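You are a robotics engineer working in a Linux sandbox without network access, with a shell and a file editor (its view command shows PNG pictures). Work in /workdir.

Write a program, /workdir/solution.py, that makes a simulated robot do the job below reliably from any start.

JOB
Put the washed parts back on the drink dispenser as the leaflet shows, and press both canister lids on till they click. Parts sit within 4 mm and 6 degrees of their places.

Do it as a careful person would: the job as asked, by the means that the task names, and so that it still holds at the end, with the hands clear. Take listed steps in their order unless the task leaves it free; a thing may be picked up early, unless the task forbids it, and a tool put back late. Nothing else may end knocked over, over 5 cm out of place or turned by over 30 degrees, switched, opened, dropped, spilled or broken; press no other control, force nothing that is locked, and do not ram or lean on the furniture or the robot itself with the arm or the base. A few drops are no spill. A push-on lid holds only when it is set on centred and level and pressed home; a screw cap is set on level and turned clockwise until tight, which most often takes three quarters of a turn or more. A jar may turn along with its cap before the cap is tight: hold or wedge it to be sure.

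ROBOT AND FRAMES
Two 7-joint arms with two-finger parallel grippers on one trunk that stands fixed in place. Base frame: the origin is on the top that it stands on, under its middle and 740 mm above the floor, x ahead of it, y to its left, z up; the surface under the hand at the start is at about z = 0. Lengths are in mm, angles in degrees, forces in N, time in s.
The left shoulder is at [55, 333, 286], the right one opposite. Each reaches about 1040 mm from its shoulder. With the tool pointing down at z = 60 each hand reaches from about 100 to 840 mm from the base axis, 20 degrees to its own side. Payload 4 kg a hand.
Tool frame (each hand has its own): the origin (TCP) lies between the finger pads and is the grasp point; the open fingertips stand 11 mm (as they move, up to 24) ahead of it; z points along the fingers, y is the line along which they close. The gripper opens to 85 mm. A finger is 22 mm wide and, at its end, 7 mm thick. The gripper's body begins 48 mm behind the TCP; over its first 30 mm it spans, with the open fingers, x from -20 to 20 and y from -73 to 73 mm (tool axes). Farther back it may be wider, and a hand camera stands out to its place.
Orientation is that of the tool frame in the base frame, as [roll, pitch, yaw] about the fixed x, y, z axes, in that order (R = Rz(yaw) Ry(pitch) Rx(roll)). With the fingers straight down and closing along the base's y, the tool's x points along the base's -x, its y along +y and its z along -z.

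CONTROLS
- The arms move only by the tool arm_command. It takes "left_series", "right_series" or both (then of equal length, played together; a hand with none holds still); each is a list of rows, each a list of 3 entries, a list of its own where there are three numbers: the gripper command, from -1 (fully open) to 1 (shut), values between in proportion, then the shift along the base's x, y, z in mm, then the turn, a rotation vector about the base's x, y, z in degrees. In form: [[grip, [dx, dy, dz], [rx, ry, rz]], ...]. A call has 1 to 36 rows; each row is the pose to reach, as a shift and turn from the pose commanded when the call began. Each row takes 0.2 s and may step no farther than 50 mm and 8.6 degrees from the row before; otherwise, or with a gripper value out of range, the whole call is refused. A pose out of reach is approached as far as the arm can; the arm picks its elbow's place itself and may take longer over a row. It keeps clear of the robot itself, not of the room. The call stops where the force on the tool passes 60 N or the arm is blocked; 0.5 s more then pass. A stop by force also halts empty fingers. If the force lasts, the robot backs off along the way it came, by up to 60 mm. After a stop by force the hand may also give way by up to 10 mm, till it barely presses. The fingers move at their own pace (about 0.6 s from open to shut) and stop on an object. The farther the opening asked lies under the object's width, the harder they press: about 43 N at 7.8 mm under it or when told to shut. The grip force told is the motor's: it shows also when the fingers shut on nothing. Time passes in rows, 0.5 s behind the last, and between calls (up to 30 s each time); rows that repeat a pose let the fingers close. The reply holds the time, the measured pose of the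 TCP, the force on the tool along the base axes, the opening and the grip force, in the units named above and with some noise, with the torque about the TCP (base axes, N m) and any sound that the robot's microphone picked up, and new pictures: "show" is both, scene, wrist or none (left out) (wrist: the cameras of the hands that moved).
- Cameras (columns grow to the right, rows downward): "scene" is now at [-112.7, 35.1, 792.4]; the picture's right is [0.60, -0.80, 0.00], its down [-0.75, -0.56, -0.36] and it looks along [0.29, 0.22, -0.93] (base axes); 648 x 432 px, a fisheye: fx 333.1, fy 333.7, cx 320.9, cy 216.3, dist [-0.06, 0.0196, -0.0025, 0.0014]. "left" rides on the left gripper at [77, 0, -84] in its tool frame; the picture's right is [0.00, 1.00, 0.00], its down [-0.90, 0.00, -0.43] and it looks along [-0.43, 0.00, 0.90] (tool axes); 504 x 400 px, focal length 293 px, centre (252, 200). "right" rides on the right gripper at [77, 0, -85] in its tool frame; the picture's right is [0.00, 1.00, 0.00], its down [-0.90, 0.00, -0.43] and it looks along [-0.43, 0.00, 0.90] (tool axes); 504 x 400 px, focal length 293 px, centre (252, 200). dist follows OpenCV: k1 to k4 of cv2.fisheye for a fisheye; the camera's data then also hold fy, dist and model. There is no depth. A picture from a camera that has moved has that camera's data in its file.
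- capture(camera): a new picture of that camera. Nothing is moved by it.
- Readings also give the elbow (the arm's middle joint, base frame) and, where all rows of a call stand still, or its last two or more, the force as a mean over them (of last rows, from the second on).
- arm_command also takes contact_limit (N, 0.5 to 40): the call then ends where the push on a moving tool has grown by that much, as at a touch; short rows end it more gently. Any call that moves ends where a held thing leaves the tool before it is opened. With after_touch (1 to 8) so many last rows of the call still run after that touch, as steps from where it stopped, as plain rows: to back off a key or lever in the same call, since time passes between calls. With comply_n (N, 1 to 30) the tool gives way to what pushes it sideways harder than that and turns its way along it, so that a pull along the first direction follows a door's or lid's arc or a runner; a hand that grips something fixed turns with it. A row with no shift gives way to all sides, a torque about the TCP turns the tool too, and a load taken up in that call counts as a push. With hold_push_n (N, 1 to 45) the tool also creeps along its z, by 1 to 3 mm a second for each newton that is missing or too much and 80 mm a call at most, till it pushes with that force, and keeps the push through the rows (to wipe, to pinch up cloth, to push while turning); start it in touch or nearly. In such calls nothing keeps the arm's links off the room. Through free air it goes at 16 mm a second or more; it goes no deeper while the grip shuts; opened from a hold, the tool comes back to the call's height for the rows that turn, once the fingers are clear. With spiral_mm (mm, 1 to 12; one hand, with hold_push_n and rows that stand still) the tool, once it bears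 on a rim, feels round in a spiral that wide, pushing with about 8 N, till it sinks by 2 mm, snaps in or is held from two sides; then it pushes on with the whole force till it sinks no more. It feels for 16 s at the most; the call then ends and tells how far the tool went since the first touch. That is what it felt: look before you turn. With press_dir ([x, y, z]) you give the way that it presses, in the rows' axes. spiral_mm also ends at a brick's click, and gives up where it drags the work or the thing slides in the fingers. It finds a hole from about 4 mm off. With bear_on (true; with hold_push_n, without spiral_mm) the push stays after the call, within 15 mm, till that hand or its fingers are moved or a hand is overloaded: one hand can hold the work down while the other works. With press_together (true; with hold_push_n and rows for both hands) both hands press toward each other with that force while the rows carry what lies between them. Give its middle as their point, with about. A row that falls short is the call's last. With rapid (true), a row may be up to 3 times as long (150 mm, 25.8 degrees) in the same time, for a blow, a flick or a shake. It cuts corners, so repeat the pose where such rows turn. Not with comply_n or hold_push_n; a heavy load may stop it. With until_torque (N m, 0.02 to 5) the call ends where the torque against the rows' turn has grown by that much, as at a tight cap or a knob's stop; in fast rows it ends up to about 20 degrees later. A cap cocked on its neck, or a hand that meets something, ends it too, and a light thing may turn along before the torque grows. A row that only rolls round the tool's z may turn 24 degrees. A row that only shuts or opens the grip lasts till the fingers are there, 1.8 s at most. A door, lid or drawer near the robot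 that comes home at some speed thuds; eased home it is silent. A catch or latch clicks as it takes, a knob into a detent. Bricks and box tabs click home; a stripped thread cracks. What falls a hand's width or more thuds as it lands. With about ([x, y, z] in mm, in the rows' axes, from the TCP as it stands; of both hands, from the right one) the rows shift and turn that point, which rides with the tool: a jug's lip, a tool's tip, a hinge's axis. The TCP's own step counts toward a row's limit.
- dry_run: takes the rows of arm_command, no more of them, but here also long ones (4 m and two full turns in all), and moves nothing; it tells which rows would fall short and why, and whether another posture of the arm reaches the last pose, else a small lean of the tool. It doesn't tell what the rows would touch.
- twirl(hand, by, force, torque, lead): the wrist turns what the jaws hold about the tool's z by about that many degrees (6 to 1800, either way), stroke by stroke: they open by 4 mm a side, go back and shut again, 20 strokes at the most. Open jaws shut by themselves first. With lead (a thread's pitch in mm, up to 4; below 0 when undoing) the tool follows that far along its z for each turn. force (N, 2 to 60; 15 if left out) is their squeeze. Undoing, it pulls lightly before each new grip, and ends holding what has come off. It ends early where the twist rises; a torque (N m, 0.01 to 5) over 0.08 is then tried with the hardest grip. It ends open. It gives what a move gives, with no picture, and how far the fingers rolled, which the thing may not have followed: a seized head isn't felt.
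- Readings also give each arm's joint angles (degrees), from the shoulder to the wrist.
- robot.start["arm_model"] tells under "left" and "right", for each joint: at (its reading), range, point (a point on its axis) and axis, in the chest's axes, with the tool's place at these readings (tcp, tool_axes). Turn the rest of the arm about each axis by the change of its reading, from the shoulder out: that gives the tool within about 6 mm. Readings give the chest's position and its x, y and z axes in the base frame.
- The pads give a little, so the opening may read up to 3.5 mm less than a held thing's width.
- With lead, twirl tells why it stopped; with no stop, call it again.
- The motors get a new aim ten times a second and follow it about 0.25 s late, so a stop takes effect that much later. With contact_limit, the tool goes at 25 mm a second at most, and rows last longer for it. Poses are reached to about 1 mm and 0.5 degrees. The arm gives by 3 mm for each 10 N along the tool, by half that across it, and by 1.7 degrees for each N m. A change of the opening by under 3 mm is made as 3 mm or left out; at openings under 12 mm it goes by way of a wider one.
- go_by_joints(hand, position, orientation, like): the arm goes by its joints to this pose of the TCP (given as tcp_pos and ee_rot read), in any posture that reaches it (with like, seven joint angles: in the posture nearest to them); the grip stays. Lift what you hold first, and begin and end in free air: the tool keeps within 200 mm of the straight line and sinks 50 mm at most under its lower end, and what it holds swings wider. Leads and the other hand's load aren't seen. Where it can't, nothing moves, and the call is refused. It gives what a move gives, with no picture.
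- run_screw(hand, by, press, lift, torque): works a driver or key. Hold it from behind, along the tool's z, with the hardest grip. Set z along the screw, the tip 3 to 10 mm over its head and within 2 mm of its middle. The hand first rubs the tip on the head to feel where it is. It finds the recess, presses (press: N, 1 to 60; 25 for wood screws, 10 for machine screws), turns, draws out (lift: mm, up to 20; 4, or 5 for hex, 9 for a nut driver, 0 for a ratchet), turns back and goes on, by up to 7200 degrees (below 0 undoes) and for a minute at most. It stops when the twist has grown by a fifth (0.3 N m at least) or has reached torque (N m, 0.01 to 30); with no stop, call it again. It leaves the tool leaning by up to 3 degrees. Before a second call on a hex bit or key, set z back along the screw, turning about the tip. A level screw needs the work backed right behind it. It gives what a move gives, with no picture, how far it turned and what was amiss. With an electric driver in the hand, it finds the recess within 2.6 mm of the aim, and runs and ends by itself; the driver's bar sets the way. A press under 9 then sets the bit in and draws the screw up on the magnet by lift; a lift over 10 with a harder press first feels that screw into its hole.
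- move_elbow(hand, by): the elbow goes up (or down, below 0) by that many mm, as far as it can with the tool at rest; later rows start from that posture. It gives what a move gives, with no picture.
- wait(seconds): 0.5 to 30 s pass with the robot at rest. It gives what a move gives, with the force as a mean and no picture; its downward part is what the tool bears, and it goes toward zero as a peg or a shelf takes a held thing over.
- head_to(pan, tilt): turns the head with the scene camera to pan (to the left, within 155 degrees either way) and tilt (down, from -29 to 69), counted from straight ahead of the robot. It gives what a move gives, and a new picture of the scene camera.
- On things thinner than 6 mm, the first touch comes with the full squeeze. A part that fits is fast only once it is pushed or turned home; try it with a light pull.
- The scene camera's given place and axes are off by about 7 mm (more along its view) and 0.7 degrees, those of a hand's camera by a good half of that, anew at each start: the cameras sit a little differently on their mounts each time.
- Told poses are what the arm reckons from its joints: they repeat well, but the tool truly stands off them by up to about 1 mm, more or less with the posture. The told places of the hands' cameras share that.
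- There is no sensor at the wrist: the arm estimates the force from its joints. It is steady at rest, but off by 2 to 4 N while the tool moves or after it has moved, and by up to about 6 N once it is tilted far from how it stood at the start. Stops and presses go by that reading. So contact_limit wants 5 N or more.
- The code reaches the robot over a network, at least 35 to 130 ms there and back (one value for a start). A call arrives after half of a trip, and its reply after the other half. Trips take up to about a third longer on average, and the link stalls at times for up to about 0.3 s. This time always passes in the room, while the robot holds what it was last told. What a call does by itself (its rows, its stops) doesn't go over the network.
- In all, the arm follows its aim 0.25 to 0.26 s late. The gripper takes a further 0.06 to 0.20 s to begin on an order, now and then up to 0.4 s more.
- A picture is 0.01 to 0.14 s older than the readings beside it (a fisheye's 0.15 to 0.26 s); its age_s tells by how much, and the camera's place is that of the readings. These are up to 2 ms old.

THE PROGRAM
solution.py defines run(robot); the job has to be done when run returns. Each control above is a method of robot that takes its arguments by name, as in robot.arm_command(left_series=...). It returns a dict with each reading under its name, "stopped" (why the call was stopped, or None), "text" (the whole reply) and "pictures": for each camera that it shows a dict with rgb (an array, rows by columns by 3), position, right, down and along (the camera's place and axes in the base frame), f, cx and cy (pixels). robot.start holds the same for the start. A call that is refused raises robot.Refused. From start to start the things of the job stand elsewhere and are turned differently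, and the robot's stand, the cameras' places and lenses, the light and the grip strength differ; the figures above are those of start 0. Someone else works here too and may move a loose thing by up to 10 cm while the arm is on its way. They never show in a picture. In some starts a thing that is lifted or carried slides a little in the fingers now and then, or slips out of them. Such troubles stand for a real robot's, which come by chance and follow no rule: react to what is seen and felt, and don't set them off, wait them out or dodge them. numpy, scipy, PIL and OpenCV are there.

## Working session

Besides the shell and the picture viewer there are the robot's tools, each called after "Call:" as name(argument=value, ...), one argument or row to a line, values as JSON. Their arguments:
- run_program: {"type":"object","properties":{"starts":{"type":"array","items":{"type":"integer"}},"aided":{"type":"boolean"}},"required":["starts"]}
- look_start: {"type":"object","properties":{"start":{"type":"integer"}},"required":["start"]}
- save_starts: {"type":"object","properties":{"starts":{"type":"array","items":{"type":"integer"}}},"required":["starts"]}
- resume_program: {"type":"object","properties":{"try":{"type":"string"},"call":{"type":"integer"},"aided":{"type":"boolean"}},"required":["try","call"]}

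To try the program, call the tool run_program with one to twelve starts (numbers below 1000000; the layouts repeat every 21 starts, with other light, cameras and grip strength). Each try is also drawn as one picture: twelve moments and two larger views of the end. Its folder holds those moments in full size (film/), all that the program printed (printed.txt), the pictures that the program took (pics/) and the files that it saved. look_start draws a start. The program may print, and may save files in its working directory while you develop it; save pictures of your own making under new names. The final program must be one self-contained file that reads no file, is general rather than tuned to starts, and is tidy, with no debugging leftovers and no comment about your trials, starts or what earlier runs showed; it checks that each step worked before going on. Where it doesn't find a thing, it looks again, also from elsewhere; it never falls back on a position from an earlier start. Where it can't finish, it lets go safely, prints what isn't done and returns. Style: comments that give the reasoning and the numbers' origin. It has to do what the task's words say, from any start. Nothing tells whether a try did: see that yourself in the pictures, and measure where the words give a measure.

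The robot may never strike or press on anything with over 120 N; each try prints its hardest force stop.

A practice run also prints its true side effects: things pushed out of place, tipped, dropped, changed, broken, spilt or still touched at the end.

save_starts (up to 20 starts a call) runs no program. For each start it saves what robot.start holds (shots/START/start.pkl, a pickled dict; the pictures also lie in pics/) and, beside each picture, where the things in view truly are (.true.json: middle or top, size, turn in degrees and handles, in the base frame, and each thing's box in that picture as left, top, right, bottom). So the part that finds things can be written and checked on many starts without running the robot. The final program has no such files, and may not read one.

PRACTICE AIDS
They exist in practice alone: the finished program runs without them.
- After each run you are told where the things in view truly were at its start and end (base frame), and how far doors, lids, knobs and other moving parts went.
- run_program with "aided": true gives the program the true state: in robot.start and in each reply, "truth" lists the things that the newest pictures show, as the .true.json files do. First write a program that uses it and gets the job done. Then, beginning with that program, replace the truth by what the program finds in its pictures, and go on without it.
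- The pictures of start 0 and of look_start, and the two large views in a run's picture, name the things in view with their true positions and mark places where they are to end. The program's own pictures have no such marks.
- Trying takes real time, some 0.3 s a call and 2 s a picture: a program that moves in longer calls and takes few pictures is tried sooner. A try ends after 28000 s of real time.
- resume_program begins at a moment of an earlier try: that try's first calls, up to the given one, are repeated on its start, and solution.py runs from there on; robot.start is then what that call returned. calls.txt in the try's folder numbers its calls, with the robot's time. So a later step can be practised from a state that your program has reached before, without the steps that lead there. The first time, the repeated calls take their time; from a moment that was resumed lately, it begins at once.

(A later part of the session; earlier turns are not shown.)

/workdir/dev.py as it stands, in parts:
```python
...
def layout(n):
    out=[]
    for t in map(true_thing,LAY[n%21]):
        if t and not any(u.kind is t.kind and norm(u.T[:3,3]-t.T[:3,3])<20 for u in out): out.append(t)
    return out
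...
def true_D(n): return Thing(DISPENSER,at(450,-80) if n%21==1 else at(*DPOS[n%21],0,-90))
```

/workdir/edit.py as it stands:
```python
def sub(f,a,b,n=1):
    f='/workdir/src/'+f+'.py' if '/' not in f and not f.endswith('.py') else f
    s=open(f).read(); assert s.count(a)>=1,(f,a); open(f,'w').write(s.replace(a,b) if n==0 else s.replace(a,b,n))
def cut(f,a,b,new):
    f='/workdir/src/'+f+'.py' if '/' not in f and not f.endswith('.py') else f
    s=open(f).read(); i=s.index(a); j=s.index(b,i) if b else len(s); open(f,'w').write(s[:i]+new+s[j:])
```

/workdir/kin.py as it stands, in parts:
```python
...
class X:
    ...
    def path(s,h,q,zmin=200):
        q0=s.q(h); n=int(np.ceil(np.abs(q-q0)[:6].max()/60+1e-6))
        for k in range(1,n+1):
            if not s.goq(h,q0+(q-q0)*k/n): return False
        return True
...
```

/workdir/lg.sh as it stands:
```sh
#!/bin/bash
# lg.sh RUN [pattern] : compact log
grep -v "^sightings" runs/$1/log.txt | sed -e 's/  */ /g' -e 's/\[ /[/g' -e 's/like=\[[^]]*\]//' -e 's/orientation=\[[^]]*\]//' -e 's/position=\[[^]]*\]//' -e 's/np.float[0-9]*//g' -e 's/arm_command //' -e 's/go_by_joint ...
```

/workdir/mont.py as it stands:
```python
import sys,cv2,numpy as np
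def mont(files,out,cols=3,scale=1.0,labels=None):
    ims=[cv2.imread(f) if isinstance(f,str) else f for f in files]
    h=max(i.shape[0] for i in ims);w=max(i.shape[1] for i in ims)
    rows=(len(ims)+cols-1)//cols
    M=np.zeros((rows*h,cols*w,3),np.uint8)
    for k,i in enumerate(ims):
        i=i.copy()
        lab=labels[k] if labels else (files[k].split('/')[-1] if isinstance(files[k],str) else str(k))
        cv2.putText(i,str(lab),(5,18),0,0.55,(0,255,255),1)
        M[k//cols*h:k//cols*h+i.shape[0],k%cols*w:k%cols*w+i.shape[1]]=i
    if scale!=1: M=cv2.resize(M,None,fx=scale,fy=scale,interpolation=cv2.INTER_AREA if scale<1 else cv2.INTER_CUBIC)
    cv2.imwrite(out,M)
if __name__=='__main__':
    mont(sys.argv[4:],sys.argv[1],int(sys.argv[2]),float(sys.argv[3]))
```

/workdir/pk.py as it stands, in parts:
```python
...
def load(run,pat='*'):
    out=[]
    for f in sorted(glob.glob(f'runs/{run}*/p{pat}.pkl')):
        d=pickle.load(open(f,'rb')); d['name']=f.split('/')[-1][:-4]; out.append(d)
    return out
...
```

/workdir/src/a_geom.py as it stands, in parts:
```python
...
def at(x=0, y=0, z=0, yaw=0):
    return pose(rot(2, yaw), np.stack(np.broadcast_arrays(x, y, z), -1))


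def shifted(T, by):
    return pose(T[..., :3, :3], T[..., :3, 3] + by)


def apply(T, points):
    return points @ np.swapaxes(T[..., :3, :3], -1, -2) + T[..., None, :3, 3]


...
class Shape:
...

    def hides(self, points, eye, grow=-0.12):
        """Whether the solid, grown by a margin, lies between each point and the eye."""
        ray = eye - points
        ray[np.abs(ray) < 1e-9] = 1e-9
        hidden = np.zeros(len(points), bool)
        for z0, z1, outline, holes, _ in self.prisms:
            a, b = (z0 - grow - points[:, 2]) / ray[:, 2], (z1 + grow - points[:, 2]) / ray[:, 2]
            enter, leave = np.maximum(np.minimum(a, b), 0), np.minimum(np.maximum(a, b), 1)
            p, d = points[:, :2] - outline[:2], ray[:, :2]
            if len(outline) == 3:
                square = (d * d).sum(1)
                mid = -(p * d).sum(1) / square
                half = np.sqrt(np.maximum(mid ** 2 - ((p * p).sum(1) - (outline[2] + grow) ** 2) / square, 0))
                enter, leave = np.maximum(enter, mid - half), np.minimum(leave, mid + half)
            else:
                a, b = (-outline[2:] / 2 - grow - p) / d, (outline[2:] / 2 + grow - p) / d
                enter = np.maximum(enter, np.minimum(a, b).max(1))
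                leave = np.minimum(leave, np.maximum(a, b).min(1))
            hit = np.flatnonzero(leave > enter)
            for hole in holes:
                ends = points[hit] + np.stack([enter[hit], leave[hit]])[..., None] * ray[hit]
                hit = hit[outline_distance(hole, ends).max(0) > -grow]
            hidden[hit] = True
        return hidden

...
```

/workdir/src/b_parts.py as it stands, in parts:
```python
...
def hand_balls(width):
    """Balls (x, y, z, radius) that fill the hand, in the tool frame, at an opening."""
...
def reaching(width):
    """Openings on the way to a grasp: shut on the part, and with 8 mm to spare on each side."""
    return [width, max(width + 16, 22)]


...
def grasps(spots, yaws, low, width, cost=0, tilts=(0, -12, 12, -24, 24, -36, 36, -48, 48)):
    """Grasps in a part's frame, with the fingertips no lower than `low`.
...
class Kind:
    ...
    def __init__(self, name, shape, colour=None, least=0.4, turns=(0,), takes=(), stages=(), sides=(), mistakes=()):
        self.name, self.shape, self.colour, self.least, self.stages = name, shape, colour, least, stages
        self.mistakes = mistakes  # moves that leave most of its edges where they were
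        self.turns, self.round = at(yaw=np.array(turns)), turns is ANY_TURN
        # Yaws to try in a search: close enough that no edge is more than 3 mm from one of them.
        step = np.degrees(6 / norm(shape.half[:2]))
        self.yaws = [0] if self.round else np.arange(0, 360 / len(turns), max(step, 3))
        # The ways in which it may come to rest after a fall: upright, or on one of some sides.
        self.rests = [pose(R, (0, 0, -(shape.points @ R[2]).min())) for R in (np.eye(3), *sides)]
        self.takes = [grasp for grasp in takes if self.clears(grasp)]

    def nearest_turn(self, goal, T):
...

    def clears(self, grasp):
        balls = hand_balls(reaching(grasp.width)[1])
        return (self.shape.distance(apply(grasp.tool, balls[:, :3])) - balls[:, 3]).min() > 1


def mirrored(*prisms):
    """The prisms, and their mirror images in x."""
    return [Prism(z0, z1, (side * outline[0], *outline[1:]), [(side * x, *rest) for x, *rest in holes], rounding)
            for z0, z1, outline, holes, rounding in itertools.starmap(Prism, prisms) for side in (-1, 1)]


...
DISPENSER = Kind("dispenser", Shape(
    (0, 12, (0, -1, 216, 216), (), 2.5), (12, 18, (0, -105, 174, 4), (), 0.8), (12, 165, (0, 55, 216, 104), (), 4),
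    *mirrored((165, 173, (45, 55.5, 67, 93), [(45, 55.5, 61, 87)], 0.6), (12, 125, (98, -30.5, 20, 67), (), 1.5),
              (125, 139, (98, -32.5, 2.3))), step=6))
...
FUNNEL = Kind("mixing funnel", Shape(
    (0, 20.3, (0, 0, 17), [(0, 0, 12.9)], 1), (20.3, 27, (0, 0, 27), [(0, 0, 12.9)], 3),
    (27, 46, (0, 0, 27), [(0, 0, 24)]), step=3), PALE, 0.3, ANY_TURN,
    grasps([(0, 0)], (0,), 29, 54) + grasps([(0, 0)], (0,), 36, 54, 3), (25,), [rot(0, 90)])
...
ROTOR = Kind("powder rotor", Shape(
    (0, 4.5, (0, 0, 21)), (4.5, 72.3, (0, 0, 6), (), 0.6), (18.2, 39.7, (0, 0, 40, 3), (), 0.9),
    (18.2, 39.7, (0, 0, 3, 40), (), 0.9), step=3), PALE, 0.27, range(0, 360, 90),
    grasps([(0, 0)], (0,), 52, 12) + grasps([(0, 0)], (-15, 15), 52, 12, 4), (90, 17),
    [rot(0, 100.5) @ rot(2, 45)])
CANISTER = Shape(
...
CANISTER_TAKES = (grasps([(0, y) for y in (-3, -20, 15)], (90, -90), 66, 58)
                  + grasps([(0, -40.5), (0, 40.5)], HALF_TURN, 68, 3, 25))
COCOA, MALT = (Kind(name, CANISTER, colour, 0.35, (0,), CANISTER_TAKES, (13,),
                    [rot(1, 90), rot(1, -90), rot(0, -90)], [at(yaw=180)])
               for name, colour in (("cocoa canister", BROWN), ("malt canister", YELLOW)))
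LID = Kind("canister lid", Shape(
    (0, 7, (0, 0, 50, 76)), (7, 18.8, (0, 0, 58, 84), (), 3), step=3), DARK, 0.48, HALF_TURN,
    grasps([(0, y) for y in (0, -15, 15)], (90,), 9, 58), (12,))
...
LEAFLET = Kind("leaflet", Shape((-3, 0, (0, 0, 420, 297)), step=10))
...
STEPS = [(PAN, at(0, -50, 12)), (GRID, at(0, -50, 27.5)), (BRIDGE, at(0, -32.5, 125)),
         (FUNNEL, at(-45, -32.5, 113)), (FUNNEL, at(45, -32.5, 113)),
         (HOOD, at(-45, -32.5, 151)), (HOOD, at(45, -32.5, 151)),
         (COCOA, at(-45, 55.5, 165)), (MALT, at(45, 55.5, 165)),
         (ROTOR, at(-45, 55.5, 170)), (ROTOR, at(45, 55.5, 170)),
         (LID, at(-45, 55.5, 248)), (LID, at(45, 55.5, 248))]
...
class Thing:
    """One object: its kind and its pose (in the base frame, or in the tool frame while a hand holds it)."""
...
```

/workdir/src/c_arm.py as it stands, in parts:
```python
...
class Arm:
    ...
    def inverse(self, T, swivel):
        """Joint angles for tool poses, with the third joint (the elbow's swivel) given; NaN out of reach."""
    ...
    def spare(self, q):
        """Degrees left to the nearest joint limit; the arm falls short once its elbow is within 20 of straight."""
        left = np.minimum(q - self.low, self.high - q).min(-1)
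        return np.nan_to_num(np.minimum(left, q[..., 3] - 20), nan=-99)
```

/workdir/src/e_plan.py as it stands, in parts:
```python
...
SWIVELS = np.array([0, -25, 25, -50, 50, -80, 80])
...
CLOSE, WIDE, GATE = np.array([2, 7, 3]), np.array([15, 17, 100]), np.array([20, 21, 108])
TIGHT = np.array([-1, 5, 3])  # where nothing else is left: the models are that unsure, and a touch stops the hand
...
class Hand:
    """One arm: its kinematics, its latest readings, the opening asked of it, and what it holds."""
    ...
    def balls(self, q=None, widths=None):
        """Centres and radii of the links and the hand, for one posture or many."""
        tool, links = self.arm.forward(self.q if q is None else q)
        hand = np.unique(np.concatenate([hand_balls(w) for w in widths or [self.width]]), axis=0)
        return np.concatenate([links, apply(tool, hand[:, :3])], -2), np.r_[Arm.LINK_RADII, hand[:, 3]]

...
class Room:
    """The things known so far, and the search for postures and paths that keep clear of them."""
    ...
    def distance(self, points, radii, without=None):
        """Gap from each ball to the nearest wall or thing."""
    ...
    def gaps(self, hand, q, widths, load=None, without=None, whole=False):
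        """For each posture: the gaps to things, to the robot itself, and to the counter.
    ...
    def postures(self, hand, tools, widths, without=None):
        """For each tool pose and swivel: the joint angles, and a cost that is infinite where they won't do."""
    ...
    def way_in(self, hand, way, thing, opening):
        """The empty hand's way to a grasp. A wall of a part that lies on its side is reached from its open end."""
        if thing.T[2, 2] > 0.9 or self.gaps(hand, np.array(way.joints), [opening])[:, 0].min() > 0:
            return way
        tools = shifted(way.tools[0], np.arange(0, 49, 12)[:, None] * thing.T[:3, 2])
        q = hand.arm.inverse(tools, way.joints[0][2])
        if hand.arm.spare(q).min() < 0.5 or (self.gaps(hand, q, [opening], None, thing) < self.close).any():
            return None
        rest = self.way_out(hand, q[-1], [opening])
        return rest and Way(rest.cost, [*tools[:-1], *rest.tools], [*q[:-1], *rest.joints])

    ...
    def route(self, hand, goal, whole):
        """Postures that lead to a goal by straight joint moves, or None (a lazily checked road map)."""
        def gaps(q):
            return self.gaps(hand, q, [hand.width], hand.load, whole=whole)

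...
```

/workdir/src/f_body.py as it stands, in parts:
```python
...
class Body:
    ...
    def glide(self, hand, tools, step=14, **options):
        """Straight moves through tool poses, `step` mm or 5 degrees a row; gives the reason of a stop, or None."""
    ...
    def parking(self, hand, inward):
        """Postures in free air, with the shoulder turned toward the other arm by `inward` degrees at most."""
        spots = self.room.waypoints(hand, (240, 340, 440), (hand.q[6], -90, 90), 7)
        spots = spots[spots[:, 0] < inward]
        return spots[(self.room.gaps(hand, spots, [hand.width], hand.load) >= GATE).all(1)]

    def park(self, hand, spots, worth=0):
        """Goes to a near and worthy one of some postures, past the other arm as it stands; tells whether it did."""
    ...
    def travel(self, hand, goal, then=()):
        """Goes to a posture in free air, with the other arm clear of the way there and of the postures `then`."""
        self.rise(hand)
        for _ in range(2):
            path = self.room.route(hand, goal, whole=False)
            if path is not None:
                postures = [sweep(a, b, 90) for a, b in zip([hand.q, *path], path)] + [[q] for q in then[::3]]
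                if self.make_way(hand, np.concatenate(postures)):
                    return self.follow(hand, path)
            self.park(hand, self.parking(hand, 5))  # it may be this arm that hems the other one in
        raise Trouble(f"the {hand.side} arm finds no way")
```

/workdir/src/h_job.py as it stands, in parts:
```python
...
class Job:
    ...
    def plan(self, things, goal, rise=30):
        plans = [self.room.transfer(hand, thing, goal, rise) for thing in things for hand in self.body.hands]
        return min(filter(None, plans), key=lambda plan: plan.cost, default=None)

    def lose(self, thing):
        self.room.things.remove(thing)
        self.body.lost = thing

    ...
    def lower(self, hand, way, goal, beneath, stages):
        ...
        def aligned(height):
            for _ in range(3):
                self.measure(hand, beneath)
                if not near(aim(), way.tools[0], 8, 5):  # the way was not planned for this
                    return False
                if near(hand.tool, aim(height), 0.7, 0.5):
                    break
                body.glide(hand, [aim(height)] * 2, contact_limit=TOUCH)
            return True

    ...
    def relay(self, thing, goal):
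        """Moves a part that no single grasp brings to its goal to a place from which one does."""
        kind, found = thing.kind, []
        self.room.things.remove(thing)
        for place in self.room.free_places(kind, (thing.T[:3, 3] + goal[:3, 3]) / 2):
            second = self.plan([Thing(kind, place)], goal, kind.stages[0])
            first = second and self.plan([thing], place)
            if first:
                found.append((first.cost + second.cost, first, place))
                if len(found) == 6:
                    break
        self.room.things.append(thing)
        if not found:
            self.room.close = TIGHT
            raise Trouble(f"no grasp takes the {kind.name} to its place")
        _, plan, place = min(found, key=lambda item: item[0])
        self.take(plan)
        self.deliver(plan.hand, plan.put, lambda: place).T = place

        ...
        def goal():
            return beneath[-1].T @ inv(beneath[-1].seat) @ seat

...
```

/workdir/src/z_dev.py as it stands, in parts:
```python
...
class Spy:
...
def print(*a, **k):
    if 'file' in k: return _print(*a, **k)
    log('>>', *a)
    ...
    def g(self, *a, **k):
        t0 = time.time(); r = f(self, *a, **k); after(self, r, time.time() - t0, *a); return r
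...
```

```bash
cd /workdir && ./lg.sh 027_start50 | grep -v "^PLAN" | grep -A28 "fallen 46" | cut -c1-200; echo; ./lg.sh 027_start52 | grep -A45 FORCED | cut -c1-200
```

```text
fallen 46.8s 0.3 ([466.1, 852.6, 28. ], [0.71, -0.71, -0.01], ([-55.6, -13. , 28. , 106.9], 90))
>> sits [-157.9 90.4 -0. -0. 0. 38. ] -108.00739202622077
 #233 685s J left    -> [445.9 678.3 339.7] q [-43. 29. -2. 61. 1. 89. 143.] w 84.8 F [-1.5 2.9 -0.1] 
 #234 689s J left    -> [451.8 725.8 229.7] q [-36. 48. -10. 55. 32. 95. 8.] w 84.8 F [-1.1 2.8 1.7] 
 #235 694s J left    -> [503.6 757.5 148.3] q [-29. 67. -20. 48. 65. 100. -128.] w 84.8 F [-2.5 3.8 0.5] 
 #236 695s left 4 rows to 0.48 [0. 0. 0.] [0. 0. 0.] -> [503.7 757.4 148.5] q [-29. 67. -20. 48. 65. 100. -128.] w 21.6 F [-2.4 3.7 0.6] 
 #237 695s capture camera=left 
 view 81 left [514.3 744.2 257.2]
>> below ((0.7152137677545213), (0.6797153024911032)) [0.5 -0.2 0.2 0.2 0.1 -0. ]
 #238 698s left 9 rows to 0.48 [0.7 -0.3 -89.5] [-0. 0. 0.1] cl=8 -> [504.2 758. 80.9] q [-29. 73. -20. 48. 66. 96. -132.] w 21.6 F [-2.1 4.8 1.6] stopped in row 8 (left hand): the force on the tool c
 #239 699s left 6 rows to 0.48 [0.2 -0.9 68.1] [-0.1 -0. 0. ] -> [504.3 756. 148.8] q [-28. 68. -19. 48. 64. 100. -127.] w 21.6 F [-1.8 1.4 -2. ] 
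>> the hand did not get down to the cocoa canister
 #240 721s J left    -> [503.9 757.3 149. ] q [-28. 67. -19. 48. 64. 100. -128.] w 21.6 F [-1.5 1.5 -1.6] 
 #241 722s capture camera=left 
 view 82 left [514.2 744.1 257.7]
>> below ((0.7225665268109658), (0.6797153024911032)) [0.1 -0.3 0.3 0. 0. 0.1]
 #242 725s left 9 rows to 0.48 [0.8 -0.4 -89.8] [-0. 0.2 -0.1] cl=8 -> [504.8 756.7 81. ] q [-28. 73. -19. 48. 64. 96. -132.] w 21.6 F [-0.8 2.9 1. ] stopped in row 8 (left hand): the force on the too
 #243 726s left 6 rows to 0.48 [-0.1 0.2 68.2] [0. -0.3 0.2] -> [504.7 757.5 148.8] q [-28. 67. -18. 48. 63. 99. -127.] w 21.6 F [-1.7 2.6 -2.8] 
>> the hand did not get down to the cocoa canister
 #244 758s J left    -> [504.3 757.6 148.8] q [-29. 68. -20. 48. 65. 100. -127.] w 21.6 F [-1.7 3. -0.6] 
 #245 759s capture camera=left 
 view 83 left [515.4 744.7 257.5]
>> below ((0.7267037648179655), (0.6374501992031872)) [-0.2 0. -0.3 0.1 0.1 -0. ]
 #246 762s left 9 rows to 0.48 [0.1 -0.7 -90.2] [0.3 -0.2 0.2] cl=8 -> [504.3 756.8 80.9] q [-28. 73. -19. 48. 65. 96. -133.] w 21.6 F [-2.6 4. 1. ] stopped in row 8 (left hand): the force on the tool
 #247 763s left 6 rows to 0.48 [0.1 0.1 67.7] [-0.7 0.2 -0.4] -> [504.3 756.4 148.4] q [-28. 67. -19. 48. 63. 100. -127.] w 21.6 F [-0.9 2.9 -1.3] 
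>> the hand did not get down to the cocoa canister
 #248 799s J left    -> [503.4 757.1 147.7] q [-29. 68. -20. 48. 65. 100. -128.] w 21.6 F [-2.3 2.9 -2.9] 
 #249 800s capture camera=left 
 view 84 left [514.2 743.4 256.3]

>> FORCED DROP (1, 60, 30) [304. 762.8 73.3]
 #94 232s left 4 rows to -0.54 [0. 0. 0.] [0. 0. 0.] -> [303.9 762.7 73.1] q [-32. 56. 18. 144. -21. -70. -23.] w 65.2 F [3.5 -0.5 2.9] 
 #95 233s left 4 rows to 1.00 [0. 0. 0.] [0. 0. 0.] -> [303.6 763.3 73. ] q [-32. 56. 18. 144. -20. -70. -23.] w 0.0 F [3.4 -0.1 1.5] 
 #96 234s wait seconds=0.5 
>> the mixing funnel slipped out
 #97 237s left 5 rows to 1.00 [8.7 0.6 59.4] [0. -0. 0.] cl=15 -> [312.6 763.9 132.5] q [-29. 43. 20. 144. -22. -58. -17.] w 0.0 F [2.3 -1.9 -0.8] 
 #98 238s capture camera=left 
 view 34 left [299.7 732.8 239.2]
 #99 384s J right    -> [544.9 -143.4 315.2] q [21. 30. 1. 66. -0. 85. 1.] w 18.0 F [-0.1 0.1 -0.1] 
 #100 386s right 4 rows to -1.00 [0. 0. 0.] [0. 0. 0.] -> [544.9 -143.5 315.2] q [22. 29. 1. 66. -1. 85. 0.] w 85.3 F [-0.4 0.2 -0.1] 
 #101 387s capture camera=right 
 view 35 right [614.8 -115. 403.4]
fallen 0.9s 0.0 None
 #102 444s J right    -> [236.6 17.7 389.7] q [59. 10. -4. 80. 1. 90. -73.] w 85.3 F [0.4 1.2 -0.2] 
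 #103 445s capture camera=right 
 view 36 right [311.4 7.6 477.9]
fallen 0.3s 0.0 None
 #104 506s J right    -> [394.1 -125. 351.7] q [30. 11. -2. 86. 0. 83. -72.] w 85.3 F [0.9 0.8 -0.4] 
 #105 507s J right    -> [449.3 -330.2 315.1] q [1. 11. 1. 92. -0. 76. -72.] w 85.3 F [0.2 0.2 0.3] 
 #106 508s capture camera=right 
 view 37 right [473.9 -401.4 403.5]
fallen 0.4s 0.0 None
 #107 643s J right    -> [403.1 -20.1 357.8] q [42. 21. 0. 72. 0. 88. -0.] w 85.3 F [-0.1 0.7 0.3] 
 #108 646s J right    -> [113.9 187.1 390.3] q [84. 30. 0. 51. -0. 99. 72.] w 85.3 F [0.9 0. -0.7] 
 #109 647s capture camera=right 
 view 38 right [44.7 216.5 478.8]
fallen 0.7s 0.0 None
 #110 677s J right    -> [446.8 17.8 389.9] q [42. 30. 1. 51. -0. 99. -144.] w 85.3 F [0.5 0.9 -0.8] 
 #111 678s capture camera=right 
 view 39 right [432.8 -56.2 478.3]
fallen 3.2s 0.0 None
 #112 686s J right    -> [545.2 -143.3 315. ] q [21. 30. -0. 66. 0. 85. -72.] w 85.3 F [0.8 0.3 0. ] 
 #113 687s capture camera=right 
 view 40 right [594. -200.9 403.2]
 #114 725s J right    -> [236.5 17.2 390.4] q [61. 10. -3. 80. 1. 90. -73.] w 85.3 F [1.4 -0.1 -0.8] 
 #115 726s capture camera=right 
 view 41 right [310.7 7.2 479.2]
 #116 835s J right    -> [423.6 -190.5 314.8] q [19. 12. -2. 92. 1. 76. 71.] w 85.3 F [-1. -0.3 -0.2] 
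 #117 836s capture camera=right 
 view 42 right [418.1 -115.2 403. ]
 #118 922s J right    -> [423.4 -190.2 389.5] q [17. 10. -5. 80. 1. 90. 143.] w 85.3 F [-0.1 0.5 -0.4] 
 #119 923s capture camera=right 
 view 43 right [350. -172.1 477.6]
 #120 925s J right    -> [338.2 32.9 357.7] q [48. 20. -6. 72. 2. 88. 142.] w 85.3 F [0.6 -0.5 -0.1] 
 #121 927s J right    -> [114. 187.5 314.4] q [83. 30. -2. 66. 1. 85. 143.] w 85.3 F [1.2 -0.2 0.3] 
 #122 928s capture camera=right 
```

```bash
cd /workdir && cat /tmp/t33.py; python3 - <<'EOF'
import sys; sys.path.insert(0,'/workdir')
from dev import *
for k in (COCOA,ROTOR,FUNNEL): print(k.name,len(k.takes),sorted({(round(float(np.degrees(np.arccos(-g.tool[2,2])))),g.width) for g in k.takes}))
EOF
```

```text
__import__('sys').path.insert(0,'/workdir')
from dev import *
from multiprocessing import Pool
# stress: the wanted part is moved by up to 10 cm; is there a plan?
class J(Job):
    def __init__(s,room,H): s.room=room; s.body=type('B',(),dict(hands=H))
    def take(s,plan): s.first=plan
    def deliver(s,h,way,goal): s.place=goal(); return s.first.thing
def one(n):
    rng=np.random.default_rng(n+int(sys.argv[2]))
    st=pickle.load(open(f'shots/{n}/start.pkl','rb')); H=[Hand(st,s) for s in ('left','right')]; H[0].other,H[1].other=H[1],H[0]
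    room=Room(); room.things=[t for t in layout(n) if t.kind is not DISPENSER]+[true_D(n)]; room.floor=0
    room.dispenser=room.things[-1]; out=f'{n}: '; t0=time.time(); job=J(room,H); cnt=0; rel=0
    for kind,seat in STEPS:
        c=[t for t in room.things if t.kind is kind and t.seat is None]; goal=room.dispenser.T@seat
        if not c: t=Thing(kind,goal); t.seat=seat; room.things.append(t); continue
        t=c[0]; T0=t.T
        for rep in range(3):
            for _ in range(50):
                a=rng.uniform(0,2*np.pi); r=rng.uniform(50,100)
                t.T=shifted(T0@at(yaw=rng.uniform(-15,15)),(r*np.cos(a),r*np.sin(a),0))
                P=apply(t.T,t.shape.hull)
                if room.distance(P,0,t).min()>8 and norm(P[:,None,:2]-[(0,0),(55,333),(55,-333)],axis=2).min()>65: break
            else: continue
            cnt+=1
            p=job.plan([t],goal,kind.stages[0])
            if not p:
                t1=time.time(); T1=t.T; rel+=1
                try: job.relay(t,goal)
                except Trouble as e:
                    out+=f' FAIL {kind.name} {T1[:2,3]} {yaw_of(T1):.0f} gap {room.distance(P,0,t).min():.0f} ({time.time()-t1:.0f}s);'
                    pickle.dump((n,[(u.kind.name,T1 if u is t else u.T,u.seat,u is t) for u in room.things],seat),open(f'/tmp/fail_{n}_{cnt}.pkl','wb'))
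        t.T=goal; t.seat=seat
    return out+f' {cnt} tried, {rel} relays, {time.time()-t0:.0f}s'
with Pool(2) as p:
    for o in p.imap(one,eval(sys.argv[1])): print(o,flush=True)
cocoa canister 82 [(0, 3), (0, 58), (12, 3), (12, 58), (24, 3), (24, 58), (36, 3), (36, 58), (48, 58)]
powder rotor 27 [(0, 12), (12, 12), (24, 12), (36, 12), (48, 12)]
mixing funnel 18 [(0, 54), (12, 54), (24, 54), (36, 54), (48, 54)]
```

```bash
cd /workdir && cat > /tmp/e8.py <<'EOF'
import sys; sys.path.insert(0,'/workdir')
from edit import *
sub('e_plan','''        if thing.T[2, 2] > 0.9 or self.gaps(hand, np.array(way.joints), [opening])[:, 0].min() > 0:
            return way
''','''        if thing.T[2, 2] > 0.9 or thing.shape.gap(inv(thing.T) @ way.tools, hand_balls(opening)) > 0:
            return way
''')
sub('b_parts','''        self.takes = [grasp for grasp in takes if self.clears(grasp)]
''','''        self.takes = [grasp for grasp in takes if shape.gap(grasp.tool, hand_balls(reaching(grasp.width)[1])) > 1]
''')
cut('b_parts','''
    def clears(self''','''

def mirrored''','')
sub('a_geom','''    def hides(self''','''    def gap(self, T, balls):
        """The least gap to some balls (x, y, z, radius) whose frame has one pose or many."""
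        return (self.distance(apply(T, balls[:, :3])) - balls[:, 3]).min()

    def hides(self''')
sub('b_parts','''grasps([(0, 0)], (-15, 15), 52, 12, 4), (90, 17),''','''grasps([(0, 0)], (-15, 15), 52, 12, 4)
    + grasps([(5, 5), (6, 6), (7, 7)], (45,), 46, 12, 30, (60, 72)), (90, 17),''')
sub('b_parts','''HALF_TURN, 68, 3, 25))''','''HALF_TURN, 68, 3, 25)
                  + [grasp for side, tilt, low in itertools.product((-1, 1), (48, 60), (73, 78))
                     for grasp in grasps([(-7 * side, -40.5), (-7 * side, 40.5)], (90 - 90 * side,), low, 3, low - 40, (tilt, -tilt))])''')
sub('h_job','''/ 2):
            second''','''/ 2)[:200]:
            second''')
sub('h_job','''        if not found:
            self.room.close = TIGHT
''','''        if not found:
            if self.room.close is TIGHT:  # it may not lie as it seemed to
                self.lose(thing)
            self.room.close = TIGHT
''')
sub('f_body','''        for _ in range(2):
            path = self.room.route(hand, goal, whole=False)''','''        for _ in range(3):
            path = self.room.route(hand, goal, whole=False)''')
sub('f_body','''            self.park(hand, self.parking(hand, 5))  # it may be this arm that hems the other one in
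''','''            # It may be this arm that hems the other one in, or it may be too low to turn its wrist.
            if not self.park(hand, self.parking(hand, 5)) and hand.tool[2, 3] < 400:
                self.glide(hand, [shifted(hand.tool, (0, 0, 90))], contact_limit=15)
''')
EOF
python3 /tmp/e8.py && cat > /tmp/t44.py <<'EOF'
__import__('sys').path.insert(0,'/workdir')
from dev import *
from multiprocessing import Pool
# stress: the wanted part lies on its side; is there a plan?
class J(Job):
    def __init__(s,room,H): s.room=room; s.body=type('B',(),dict(hands=H))
    def take(s,plan): s.first=plan
    def deliver(s,h,way,goal): s.place=goal(); return s.first.thing
names=sys.argv[3].split(',')
def one(n):
    rng=np.random.default_rng(n+int(sys.argv[2]))
    st=pickle.load(open(f'shots/{n}/start.pkl','rb')); H=[Hand(st,s) for s in ('left','right')]; H[0].other,H[1].other=H[1],H[0]
    room=Room(); room.things=[t for t in layout(n) if t.kind is not DISPENSER]+[true_D(n)]; room.floor=0
    room.dispenser=room.things[-1]; job=J(room,H); out=[]
    for kind,seat in STEPS:
        c=[t for t in room.things if t.kind is kind and t.seat is None]; goal=room.dispenser.T@seat
        if not c: t=Thing(kind,goal); t.seat=seat; room.things.append(t); continue
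        t=c[0]; T0=t.T
        for r,rest in enumerate(kind.rests[1:] if any(x in kind.name for x in names) else ()):
            for _ in range(80):
                u=rng.uniform(0,1)**2; p=T0[:2,3]*(1-u)+goal[:2,3]*u+rng.normal(0,45,2)
                t.T=at(*p,0,rng.uniform(0,360))@rest
                P=apply(t.T,t.shape.hull)
                if room.distance(P,0,t).min()>5 and norm(P[:,None,:2]-[(0,0),(55,333),(55,-333)],axis=2).min()>65: break
            else: continue
            t1=time.time(); T1=t.T; room.close=CLOSE; how='direct'
            p=job.plan([t],goal,kind.stages[0])
            if not p:
                can=False
                for h in H:
                    for g in kind.takes:
                        if not can: can=np.isfinite(room.postures(h,T1@kind.turns@g.tool,reaching(g.width),t)[1]).any()
                how='notake'
                if can:
                    try: job.relay(t,goal); how='relay'; p=job.first
                    except Trouble as e: how='fail'
            out.append((kind.name,r,how,time.time()-t1,n,T1[:2,3],p and round(float(np.degrees(np.arccos(-p.grasp.tool[2,2]))))))
        t.T=goal; t.seat=seat
    return out
with Pool(2) as p: R=sum(p.map(one,eval(sys.argv[1]),1),[])
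from collections import Counter
for k in dict.fromkeys((r[0].split()[-1],r[1]) for r in R):
    S=[r for r in R if (r[0].split()[-1],r[1])==k]
    print(k,dict(Counter(r[2] for r in S)),'tilts',dict(Counter(r[6] for r in S)),'time',np.percentile([r[3] for r in S],[50,100]))
EOF
python3 - <<'EOF'
import sys; sys.path.insert(0,'/workdir')
from dev import *
for k in (COCOA,ROTOR,FUNNEL): print(k.name,len(k.takes),sorted({(round(float(np.degrees(np.arccos(-g.tool[2,2])))),g.width) for g in k.takes}))
for g in COCOA.takes[82:]: print(g.tool[:3,3],g.tool[:3,2].round(2).tolist(),g.tool[:3,0].round(2).tolist(),g.cost)
EOF
time timeout 560 python3 /tmp/t44.py "range(0,21,2)" 0 rotor,funnel,cocoa
```

```text
cocoa canister 98 [(0, 3), (0, 58), (12, 3), (12, 58), (24, 3), (24, 58), (36, 3), (36, 58), (48, 3), (48, 58), (60, 3)]
powder rotor 33 [(0, 12), (12, 12), (24, 12), (36, 12), (48, 12), (60, 12), (72, 12)]
mixing funnel 18 [(0, 54), (12, 54), (24, 54), (36, 54), (48, 54)]
[ -2.9 -40.5  97.5] [0.74, -0.0, -0.67] [0.67, -0.0, 0.74] 59.333333333333336
[-2.9 40.5 97.5] [0.74, -0.0, -0.67] [0.67, -0.0, 0.74] 59.33333333333333
[ -2.9 -40.5 102.5] [0.74, -0.0, -0.67] [0.67, -0.0, 0.74] 64.33333333333333
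[ 16.9 -40.5 102.5] [-0.74, 0.0, -0.67] [0.67, -0.0, -0.74] 64.33333333333333
[ -2.9  40.5 102.5] [0.74, -0.0, -0.67] [0.67, -0.0, 0.74] 64.33333333333333
[ 16.9  40.5 102.5] [-0.74, 0.0, -0.67] [0.67, -0.0, -0.74] 64.33333333333333
[ -4.6 -40.5  99.7] [0.87, -0.0, -0.5] [0.5, -0.0, 0.87] 70.33333333333333
[-4.6 40.5 99.7] [0.87, -0.0, -0.5] [0.5, -0.0, 0.87] 70.33333333333333
[  2.9 -40.5  97.5] [-0.74, 0.0, -0.67] [-0.67, 0.0, 0.74] 59.333333333333336
[ 2.9 40.5 97.5] [-0.74, 0.0, -0.67] [-0.67, 0.0, 0.74] 59.333333333333336
[  2.9 -40.5 102.5] [-0.74, 0.0, -0.67] [-0.67, 0.0, 0.74] 64.33333333333333
[-16.9 -40.5 102.5] [0.74, 0.0, -0.67] [-0.67, 0.0, -0.74] 64.33333333333333
[  2.9  40.5 102.5] [-0.74, 0.0, -0.67] [-0.67, 0.0, 0.74] 64.33333333333333
[-16.9  40.5 102.5] [0.74, 0.0, -0.67] [-0.67, 0.0, -0.74] 64.33333333333333
[  4.6 -40.5  99.7] [-0.87, 0.0, -0.5] [-0.5, 0.0, 0.87] 70.33333333333333
[ 4.6 40.5 99.7] [-0.87, 0.0, -0.5] [-0.5, 0.0, 0.87] 70.33333333333333
('funnel', 0) {'relay': 1, 'direct': 6, 'notake': 13, 'fail': 1} tilts {48: 3, 36: 3, None: 14, 24: 1} time [  0.8 180.5]
('canister', 0) {'direct': 4, 'notake': 6, 'relay': 1} tilts {24: 3, None: 6, 36: 1, 48: 1} time [0.4 9.9]
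('canister', 1) {'fail': 3, 'direct': 5, 'notake': 3} tilts {None: 6, 60: 2, 48: 1, 36: 2} time [  0.5 122.3]
('canister', 2) {'direct': 5, 'notake': 4, 'fail': 1, 'relay': 1} tilts {48: 2, None: 5, 12: 2, 24: 1, 36: 1} time [  0.3 105.4]
('rotor', 0) {'relay': 10, 'notake': 11, 'fail': 1} tilts {72: 5, None: 12, 60: 5} time [  2.  250.2]
real	8m15.549s
user	15m39.552s
sys	0m0.372s
```

```bash
cd /workdir && cat > /tmp/t45.py <<'EOF'
__import__('sys').path.insert(0,'/workdir')
from dev import *
for kind in (ROTOR,FUNNEL,COCOA):
  for rest in kind.rests[1:]:
    print(kind.name,rest[2].round(2).tolist())
    for g in kind.takes:
        T=rest@kind.turns@g.tool; b=np.concatenate([hand_balls(w) for w in reaching(g.width)])
        z=(apply(T,b[:,:3])[...,2]-b[:,3]).min(1); i=z.argmax()
        if z[i]>0: print('  ',g.tool[:3,3],g.width,'tilt',round(np.degrees(np.arccos(-g.tool[2,2]))),'from vertical',round(np.degrees(np.arccos(-T[i,2,2]))),'cam up' if T[i,2,0]>0 else 'cam down','gap',z[i].round(1))
EOF
python3 /tmp/t45.py
```

```text
powder rotor [0.7, 0.7, -0.18, 21.76]
   [13.3 13.3 67.8] 12 tilt 60 from vertical 40 cam down gap 3.2
   [14.1 14.1 64. ] 12 tilt 72 from vertical 28 cam down gap 3.9
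   [14.3 14.3 67.8] 12 tilt 60 from vertical 40 cam down gap 4.6
   [15.1 15.1 64. ] 12 tilt 72 from vertical 28 cam down gap 5.3
   [15.3 15.3 67.8] 12 tilt 60 from vertical 40 cam down gap 6.0
   [16.1 16.1 64. ] 12 tilt 72 from vertical 28 cam down gap 6.7
mixing funnel [0.0, 1.0, 0.0, 26.99]
   [-3.8  0.  52.1] 54 tilt 24 from vertical 66 cam up gap 13.1
   [-5.5  0.  52. ] 54 tilt 36 from vertical 54 cam up gap 12.6
   [ 5.5  0.  52. ] 54 tilt 36 from vertical 54 cam down gap 0.6
   [-7.   0.  50.8] 54 tilt 48 from vertical 42 cam up gap 12.6
   [ 7.   0.  50.8] 54 tilt 48 from vertical 42 cam down gap 12.6
   [-3.8  0.  59.1] 54 tilt 24 from vertical 66 cam up gap 13.1
   [-5.5  0.  59. ] 54 tilt 36 from vertical 54 cam up gap 12.6
   [ 5.5  0.  59. ] 54 tilt 36 from vertical 54 cam down gap 0.6
   [-7.   0.  57.8] 54 tilt 48 from vertical 42 cam up gap 12.6
   [ 7.   0.  57.8] 54 tilt 48 from vertical 42 cam down gap 12.6
cocoa canister [-1.0, 0.0, 0.0, 29.0]
   [ -5.4 -40.5  94.7] 3 tilt 24 from vertical 66 cam up gap 15.1
   [ -7.8 -40.5  94.2] 3 tilt 36 from vertical 54 cam up gap 14.6
   [ -7.8 -40.5  94.2] 3 tilt 36 from vertical 54 cam down gap 4.9
   [-5.4 40.5 94.7] 3 tilt 24 from vertical 66 cam up gap 15.1
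   [-7.8 40.5 94.2] 3 tilt 36 from vertical 54 cam up gap 14.6
   [-7.8 40.5 94.2] 3 tilt 36 from vertical 54 cam down gap 4.9
   [ -2.9 -40.5  97.5] 3 tilt 48 from vertical 42 cam down gap 7.6
   [-2.9 40.5 97.5] 3 tilt 48 from vertical 42 cam down gap 7.6
   [ -2.9 -40.5 102.5] 3 tilt 48 from vertical 42 cam down gap 7.6
   [ -2.9  40.5 102.5] 3 tilt 48 from vertical 42 cam down gap 7.6
   [ -4.6 -40.5  99.7] 3 tilt 60 from vertical 30 cam down gap 8.0
   [-4.6 40.5 99.7] 3 tilt 60 from vertical 30 cam down gap 8.0
   [-16.9 -40.5 102.5] 3 tilt 48 from vertical 42 cam up gap 21.6
   [-16.9  40.5 102.5] 3 tilt 48 from vertical 42 cam up gap 21.6
cocoa canister [1.0, 0.0, 0.0, 29.0]
   [  7.8 -40.5  94.2] 3 tilt 36 from vertical 54 cam down gap 4.9
   [  5.4 -40.5  94.7] 3 tilt 24 from vertical 66 cam up gap 15.1
   [  7.8 -40.5  94.2] 3 tilt 36 from vertical 54 cam up gap 14.6
   [ 7.8 40.5 94.2] 3 tilt 36 from vertical 54 cam down gap 4.9
   [ 5.4 40.5 94.7] 3 tilt 24 from vertical 66 cam up gap 15.1
   [ 7.8 40.5 94.2] 3 tilt 36 from vertical 54 cam up gap 14.6
   [ 16.9 -40.5 102.5] 3 tilt 48 from vertical 42 cam up gap 21.6
   [ 16.9  40.5 102.5] 3 tilt 48 from vertical 42 cam up gap 21.6
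   [  2.9 -40.5  97.5] 3 tilt 48 from vertical 42 cam down gap 7.6
   [ 2.9 40.5 97.5] 3 tilt 48 from vertical 42 cam down gap 7.6
   [  2.9 -40.5 102.5] 3 tilt 48 from vertical 42 cam down gap 7.6
   [  2.9  40.5 102.5] 3 tilt 48 from vertical 42 cam down gap 7.6
   [  4.6 -40.5  99.7] 3 tilt 60 from vertical 30 cam down gap 8.0
   [ 4.6 40.5 99.7] 3 tilt 60 from vertical 30 cam down gap 8.0
cocoa canister [0.0, -1.0, 0.0, 42.0]
   [-0.  -4.8 87.4] 58 tilt 12 from vertical 78 cam up gap 14.5
   [-0.  -6.5 88.4] 58 tilt 24 from vertical 66 cam up gap 31.1
   [-0.  -8.  88.3] 58 tilt 36 from vertical 54 cam up gap 30.6
   [-0.  -9.4 87.3] 58 tilt 48 from vertical 42 cam up gap 30.6
   [ 0.  -8.  88.3] 58 tilt 36 from vertical 54 cam down gap 18.1
   [ 0.  -9.4 87.3] 58 tilt 48 from vertical 42 cam down gap 30.6
   [  0.  -20.   85.6] 58 tilt 0 from vertical 90 cam up gap 10.0
   [ -0.  -21.8  87.4] 58 tilt 12 from vertical 78 cam up gap 31.5
   [ -0.  -23.5  88.4] 58 tilt 24 from vertical 66 cam up gap 48.1
   [ -0.  -25.   88.3] 58 tilt 36 from vertical 54 cam up gap 47.6
   [ -0.  -26.4  87.3] 58 tilt 48 from vertical 42 cam up gap 47.6
   [  0.  -23.5  88.4] 58 tilt 24 from vertical 66 cam down gap 7.3
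   [  0.  -25.   88.3] 58 tilt 36 from vertical 54 cam down gap 35.1
   [  0.  -26.4  87.3] 58 tilt 48 from vertical 42 cam down gap 47.6
   [-0.  11.5 88.4] 58 tilt 24 from vertical 66 cam up gap 13.1
   [-0.  10.  88.3] 58 tilt 36 from vertical 54 cam up gap 12.6
   [-0.   8.6 87.3] 58 tilt 48 from vertical 42 cam up gap 12.6
   [ 0.  10.  88.3] 58 tilt 36 from vertical 54 cam down gap 0.1
   [ 0.   8.6 87.3] 58 tilt 48 from vertical 42 cam down gap 12.6
   [  0.  -40.5  92.3] 3 tilt 0 from vertical 90 cam down gap 11.5
   [ -2.8 -40.5  94.1] 3 tilt 12 from vertical 90 cam down gap 11.5
   [  2.8 -40.5  94.1] 3 tilt 12 from vertical 90 cam up gap 11.5
   [ -5.4 -40.5  94.7] 3 tilt 24 from vertical 90 cam down gap 11.5
   [  5.4 -40.5  94.7] 3 tilt 24 from vertical 90 cam up gap 11.5
   [ -7.8 -40.5  94.2] 3 tilt 36 from vertical 90 cam down gap 11.5
   [  7.8 -40.5  94.2] 3 tilt 36 from vertical 90 cam up gap 11.5
   [  0.  -40.5  92.3] 3 tilt 0 from vertical 90 cam up gap 11.5
   [  2.8 -40.5  94.1] 3 tilt 12 from vertical 90 cam up gap 11.5
   [ -2.8 -40.5  94.1] 3 tilt 12 from vertical 90 cam up gap 11.5
   [  5.4 -40.5  94.7] 3 tilt 24 from vertical 90 cam up gap 11.5
   [ -5.4 -40.5  94.7] 3 tilt 24 from vertical 90 cam up gap 11.5
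   [  7.8 -40.5  94.2] 3 tilt 36 from vertical 90 cam up gap 11.5
   [ -7.8 -40.5  94.2] 3 tilt 36 from vertical 90 cam up gap 11.5
   [ -2.9 -40.5  97.5] 3 tilt 48 from vertical 90 cam up gap 11.5
   [ -2.9 -40.5 102.5] 3 tilt 48 from vertical 90 cam up gap 11.5
   [ 16.9 -40.5 102.5] 3 tilt 48 from vertical 90 cam up gap 11.5
   [ -4.6 -40.5  99.7] 3 tilt 60 from vertical 90 cam up gap 11.5
   [  2.9 -40.5  97.5] 3 tilt 48 from vertical 90 cam up gap 11.5
   [  2.9 -40.5 102.5] 3 tilt 48 from vertical 90 cam up gap 11.5
   [-16.9 -40.5 102.5] 3 tilt 48 from vertical 90 cam down gap 11.5
   [  4.6 -40.5  99.7] 3 tilt 60 from vertical 90 cam up gap 11.5
```

```bash
cd /workdir && cat > /tmp/t46.py <<'EOF'
__import__('sys').path.insert(0,'/workdir')
from dev import *
rng=np.random.default_rng(0); kind=ROTOR
for n in range(0,21,2):
    st=pickle.load(open(f'shots/{n}/start.pkl','rb')); H=[Hand(st,s) for s in ('left','right')]; H[0].other,H[1].other=H[1],H[0]
    room=Room(); room.things=[t for t in layout(n) if t.kind in (ROTOR,LID,LEAFLET)]+[true_D(n)]; room.floor=0; room.dispenser=room.things[-1]
    if n==0: print(H[0].arm.low,H[0].arm.high)
    for t in [t for t in room.things if t.kind is kind]:
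        T0=t.T; t.T=at(*(T0[:2,3]+rng.normal(0,45,2)),0,rng.uniform(0,360))@kind.rests[1]
        g=kind.takes[-1]; T=t.T@kind.turns@g.tool; T=T[T[:,2,2].argmin()]
        h=H[0]; q=h.arm.inverse(T[None],SWIVELS); sp=h.arm.spare(q); i=sp.argmax()
        print(n,T[:3,3],T[:3,2].round(2).tolist(),'spare',sp[i].round(),q[i].round(),room.gaps(h,np.nan_to_num(q[i:i+1]),reaching(12),None,t)[0]); t.T=T0
EOF
python3 /tmp/t46.py
```

```text
[-175. -126. -175.    2. -175. -117. -175.] [175. 126. 175. 145. 175. 117. 175.]
0 [371.7 593.2  32.5] [-0.12, 0.46, -0.88] spare 25.0 [-53.  54. -50. 120.  84.  68.  21.] [-12.5  40.    6.7]
0 [376.8 511.6  32.5] [0.25, 0.41, -0.88] spare 2.0 [ -59.   77.  -80.  143.  -72.  -96. -143.] [-40.7  40.    6.7]
2 [535.5 802.2  32.5] [0.13, -0.46, -0.88] spare -99.0 [nan nan  0. nan nan nan nan] [ 40.   40.  656.6]
2 [304.2 698.9  32.5] [-0.01, 0.48, -0.88] spare 18.0 [ -88.   78.  -80.  127.  -72.  -93. -131.] [40.  40.   6.7]
4 [ 62.8 809.7  32.5] [0.47, -0.06, -0.88] spare 54.0 [-121.   54.  -25.   91.   -9.   49.  -63.] [40.  40.   6.7]
4 [  73.8 1163.3   32.5] [0.12, -0.46, -0.88] spare -99.0 [nan nan  0. nan nan nan nan] [ 40.   40.  656.5]
6 [580.4 832.9  32.5] [-0.08, 0.47, -0.88] spare 36.0 [-15.  72.  50.  56. -26.  51. 125.] [40.  40.   6.7]
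6 [444.9 753.5  32.5] [0.38, -0.29, -0.88] spare 57.0 [-63.  56.   0.  77. -34.  57. -59.] [40.  40.   6.7]
8 [314.5 766.1  32.5] [0.01, 0.48, -0.88] spare 27.0 [ -93.   79.  -80.  118.  -69.  -88. -116.] [-46.5  40.    6.7]
8 [-11.9 762.7  32.5] [0.39, -0.28, -0.88] spare 51.0 [-124.   57.  -25.   83.    4.   66.  -41.] [40.  40.   6.7]
10 [521.9 533.2  32.5] [-0.36, 0.32, -0.88] spare 53.0 [ 2. 58. 25. 77.  2. 64. 55.] [40.  40.   6.7]
10 [483.7 742.5  32.5] [-0.44, -0.18, -0.88] spare -4.0 [-33.  86.  80.  16. -66. 116.  29.] [40.  40.   6.7]
12 [261.6 785.7  32.5] [0.19, 0.44, -0.88] spare 21.0 [-111.   78.  -80.  124.  -65.  -71.  -86.] [31.  40.   6.7]
12 [552.6 718.6  32.5] [-0.43, -0.21, -0.88] spare -99.0 [nan nan  0. nan nan nan nan] [ 40.   40.  656.7]
14 [350.8 875.3  32.5] [-0.3, -0.37, -0.88] spare -99.0 [nan nan  0. nan nan nan nan] [ 40.   40.  656.5]
14 [459.  758.6  32.5] [0.33, -0.34, -0.88] spare 48.0 [-61.  60.   0.  68. -30.  64. -57.] [40.  40.   6.7]
16 [181.8 974.7  32.5] [0.46, 0.11, -0.88] spare 49.0 [-80.  61.  25.  69. -59.  62. -67.] [40.  40.   6.7]
16 [419.8 930.2  32.5] [-0.17, 0.45, -0.88] spare 46.0 [-37.  62.  25.  66.   5.  41. 112.] [23.8 40.   6.7]
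18 [552.6 536.6  32.5] [-0.15, -0.45, -0.88] spare 38.0 [-43.  66. -25.  59.   3.  79. -45.] [22.1 40.   6.7]
18 [559.9 372.2  32.5] [-0.15, 0.45, -0.88] spare 60.0 [24. 56. 25. 83.  6. 57. 61.] [26.2 40.   6.7]
20 [494.6 287.9  32.5] [-0.26, 0.4, -0.88] spare 54.0 [32. 54. 25. 87. -1. 63. 45.] [-27.6  40.    6.7]
20 [ 93.5 685.4  32.5] [0.42, -0.22, -0.88] spare 37.0 [-134.   58.  -50.  108.   23.   48.  -75.] [40.  40.   6.7]
```

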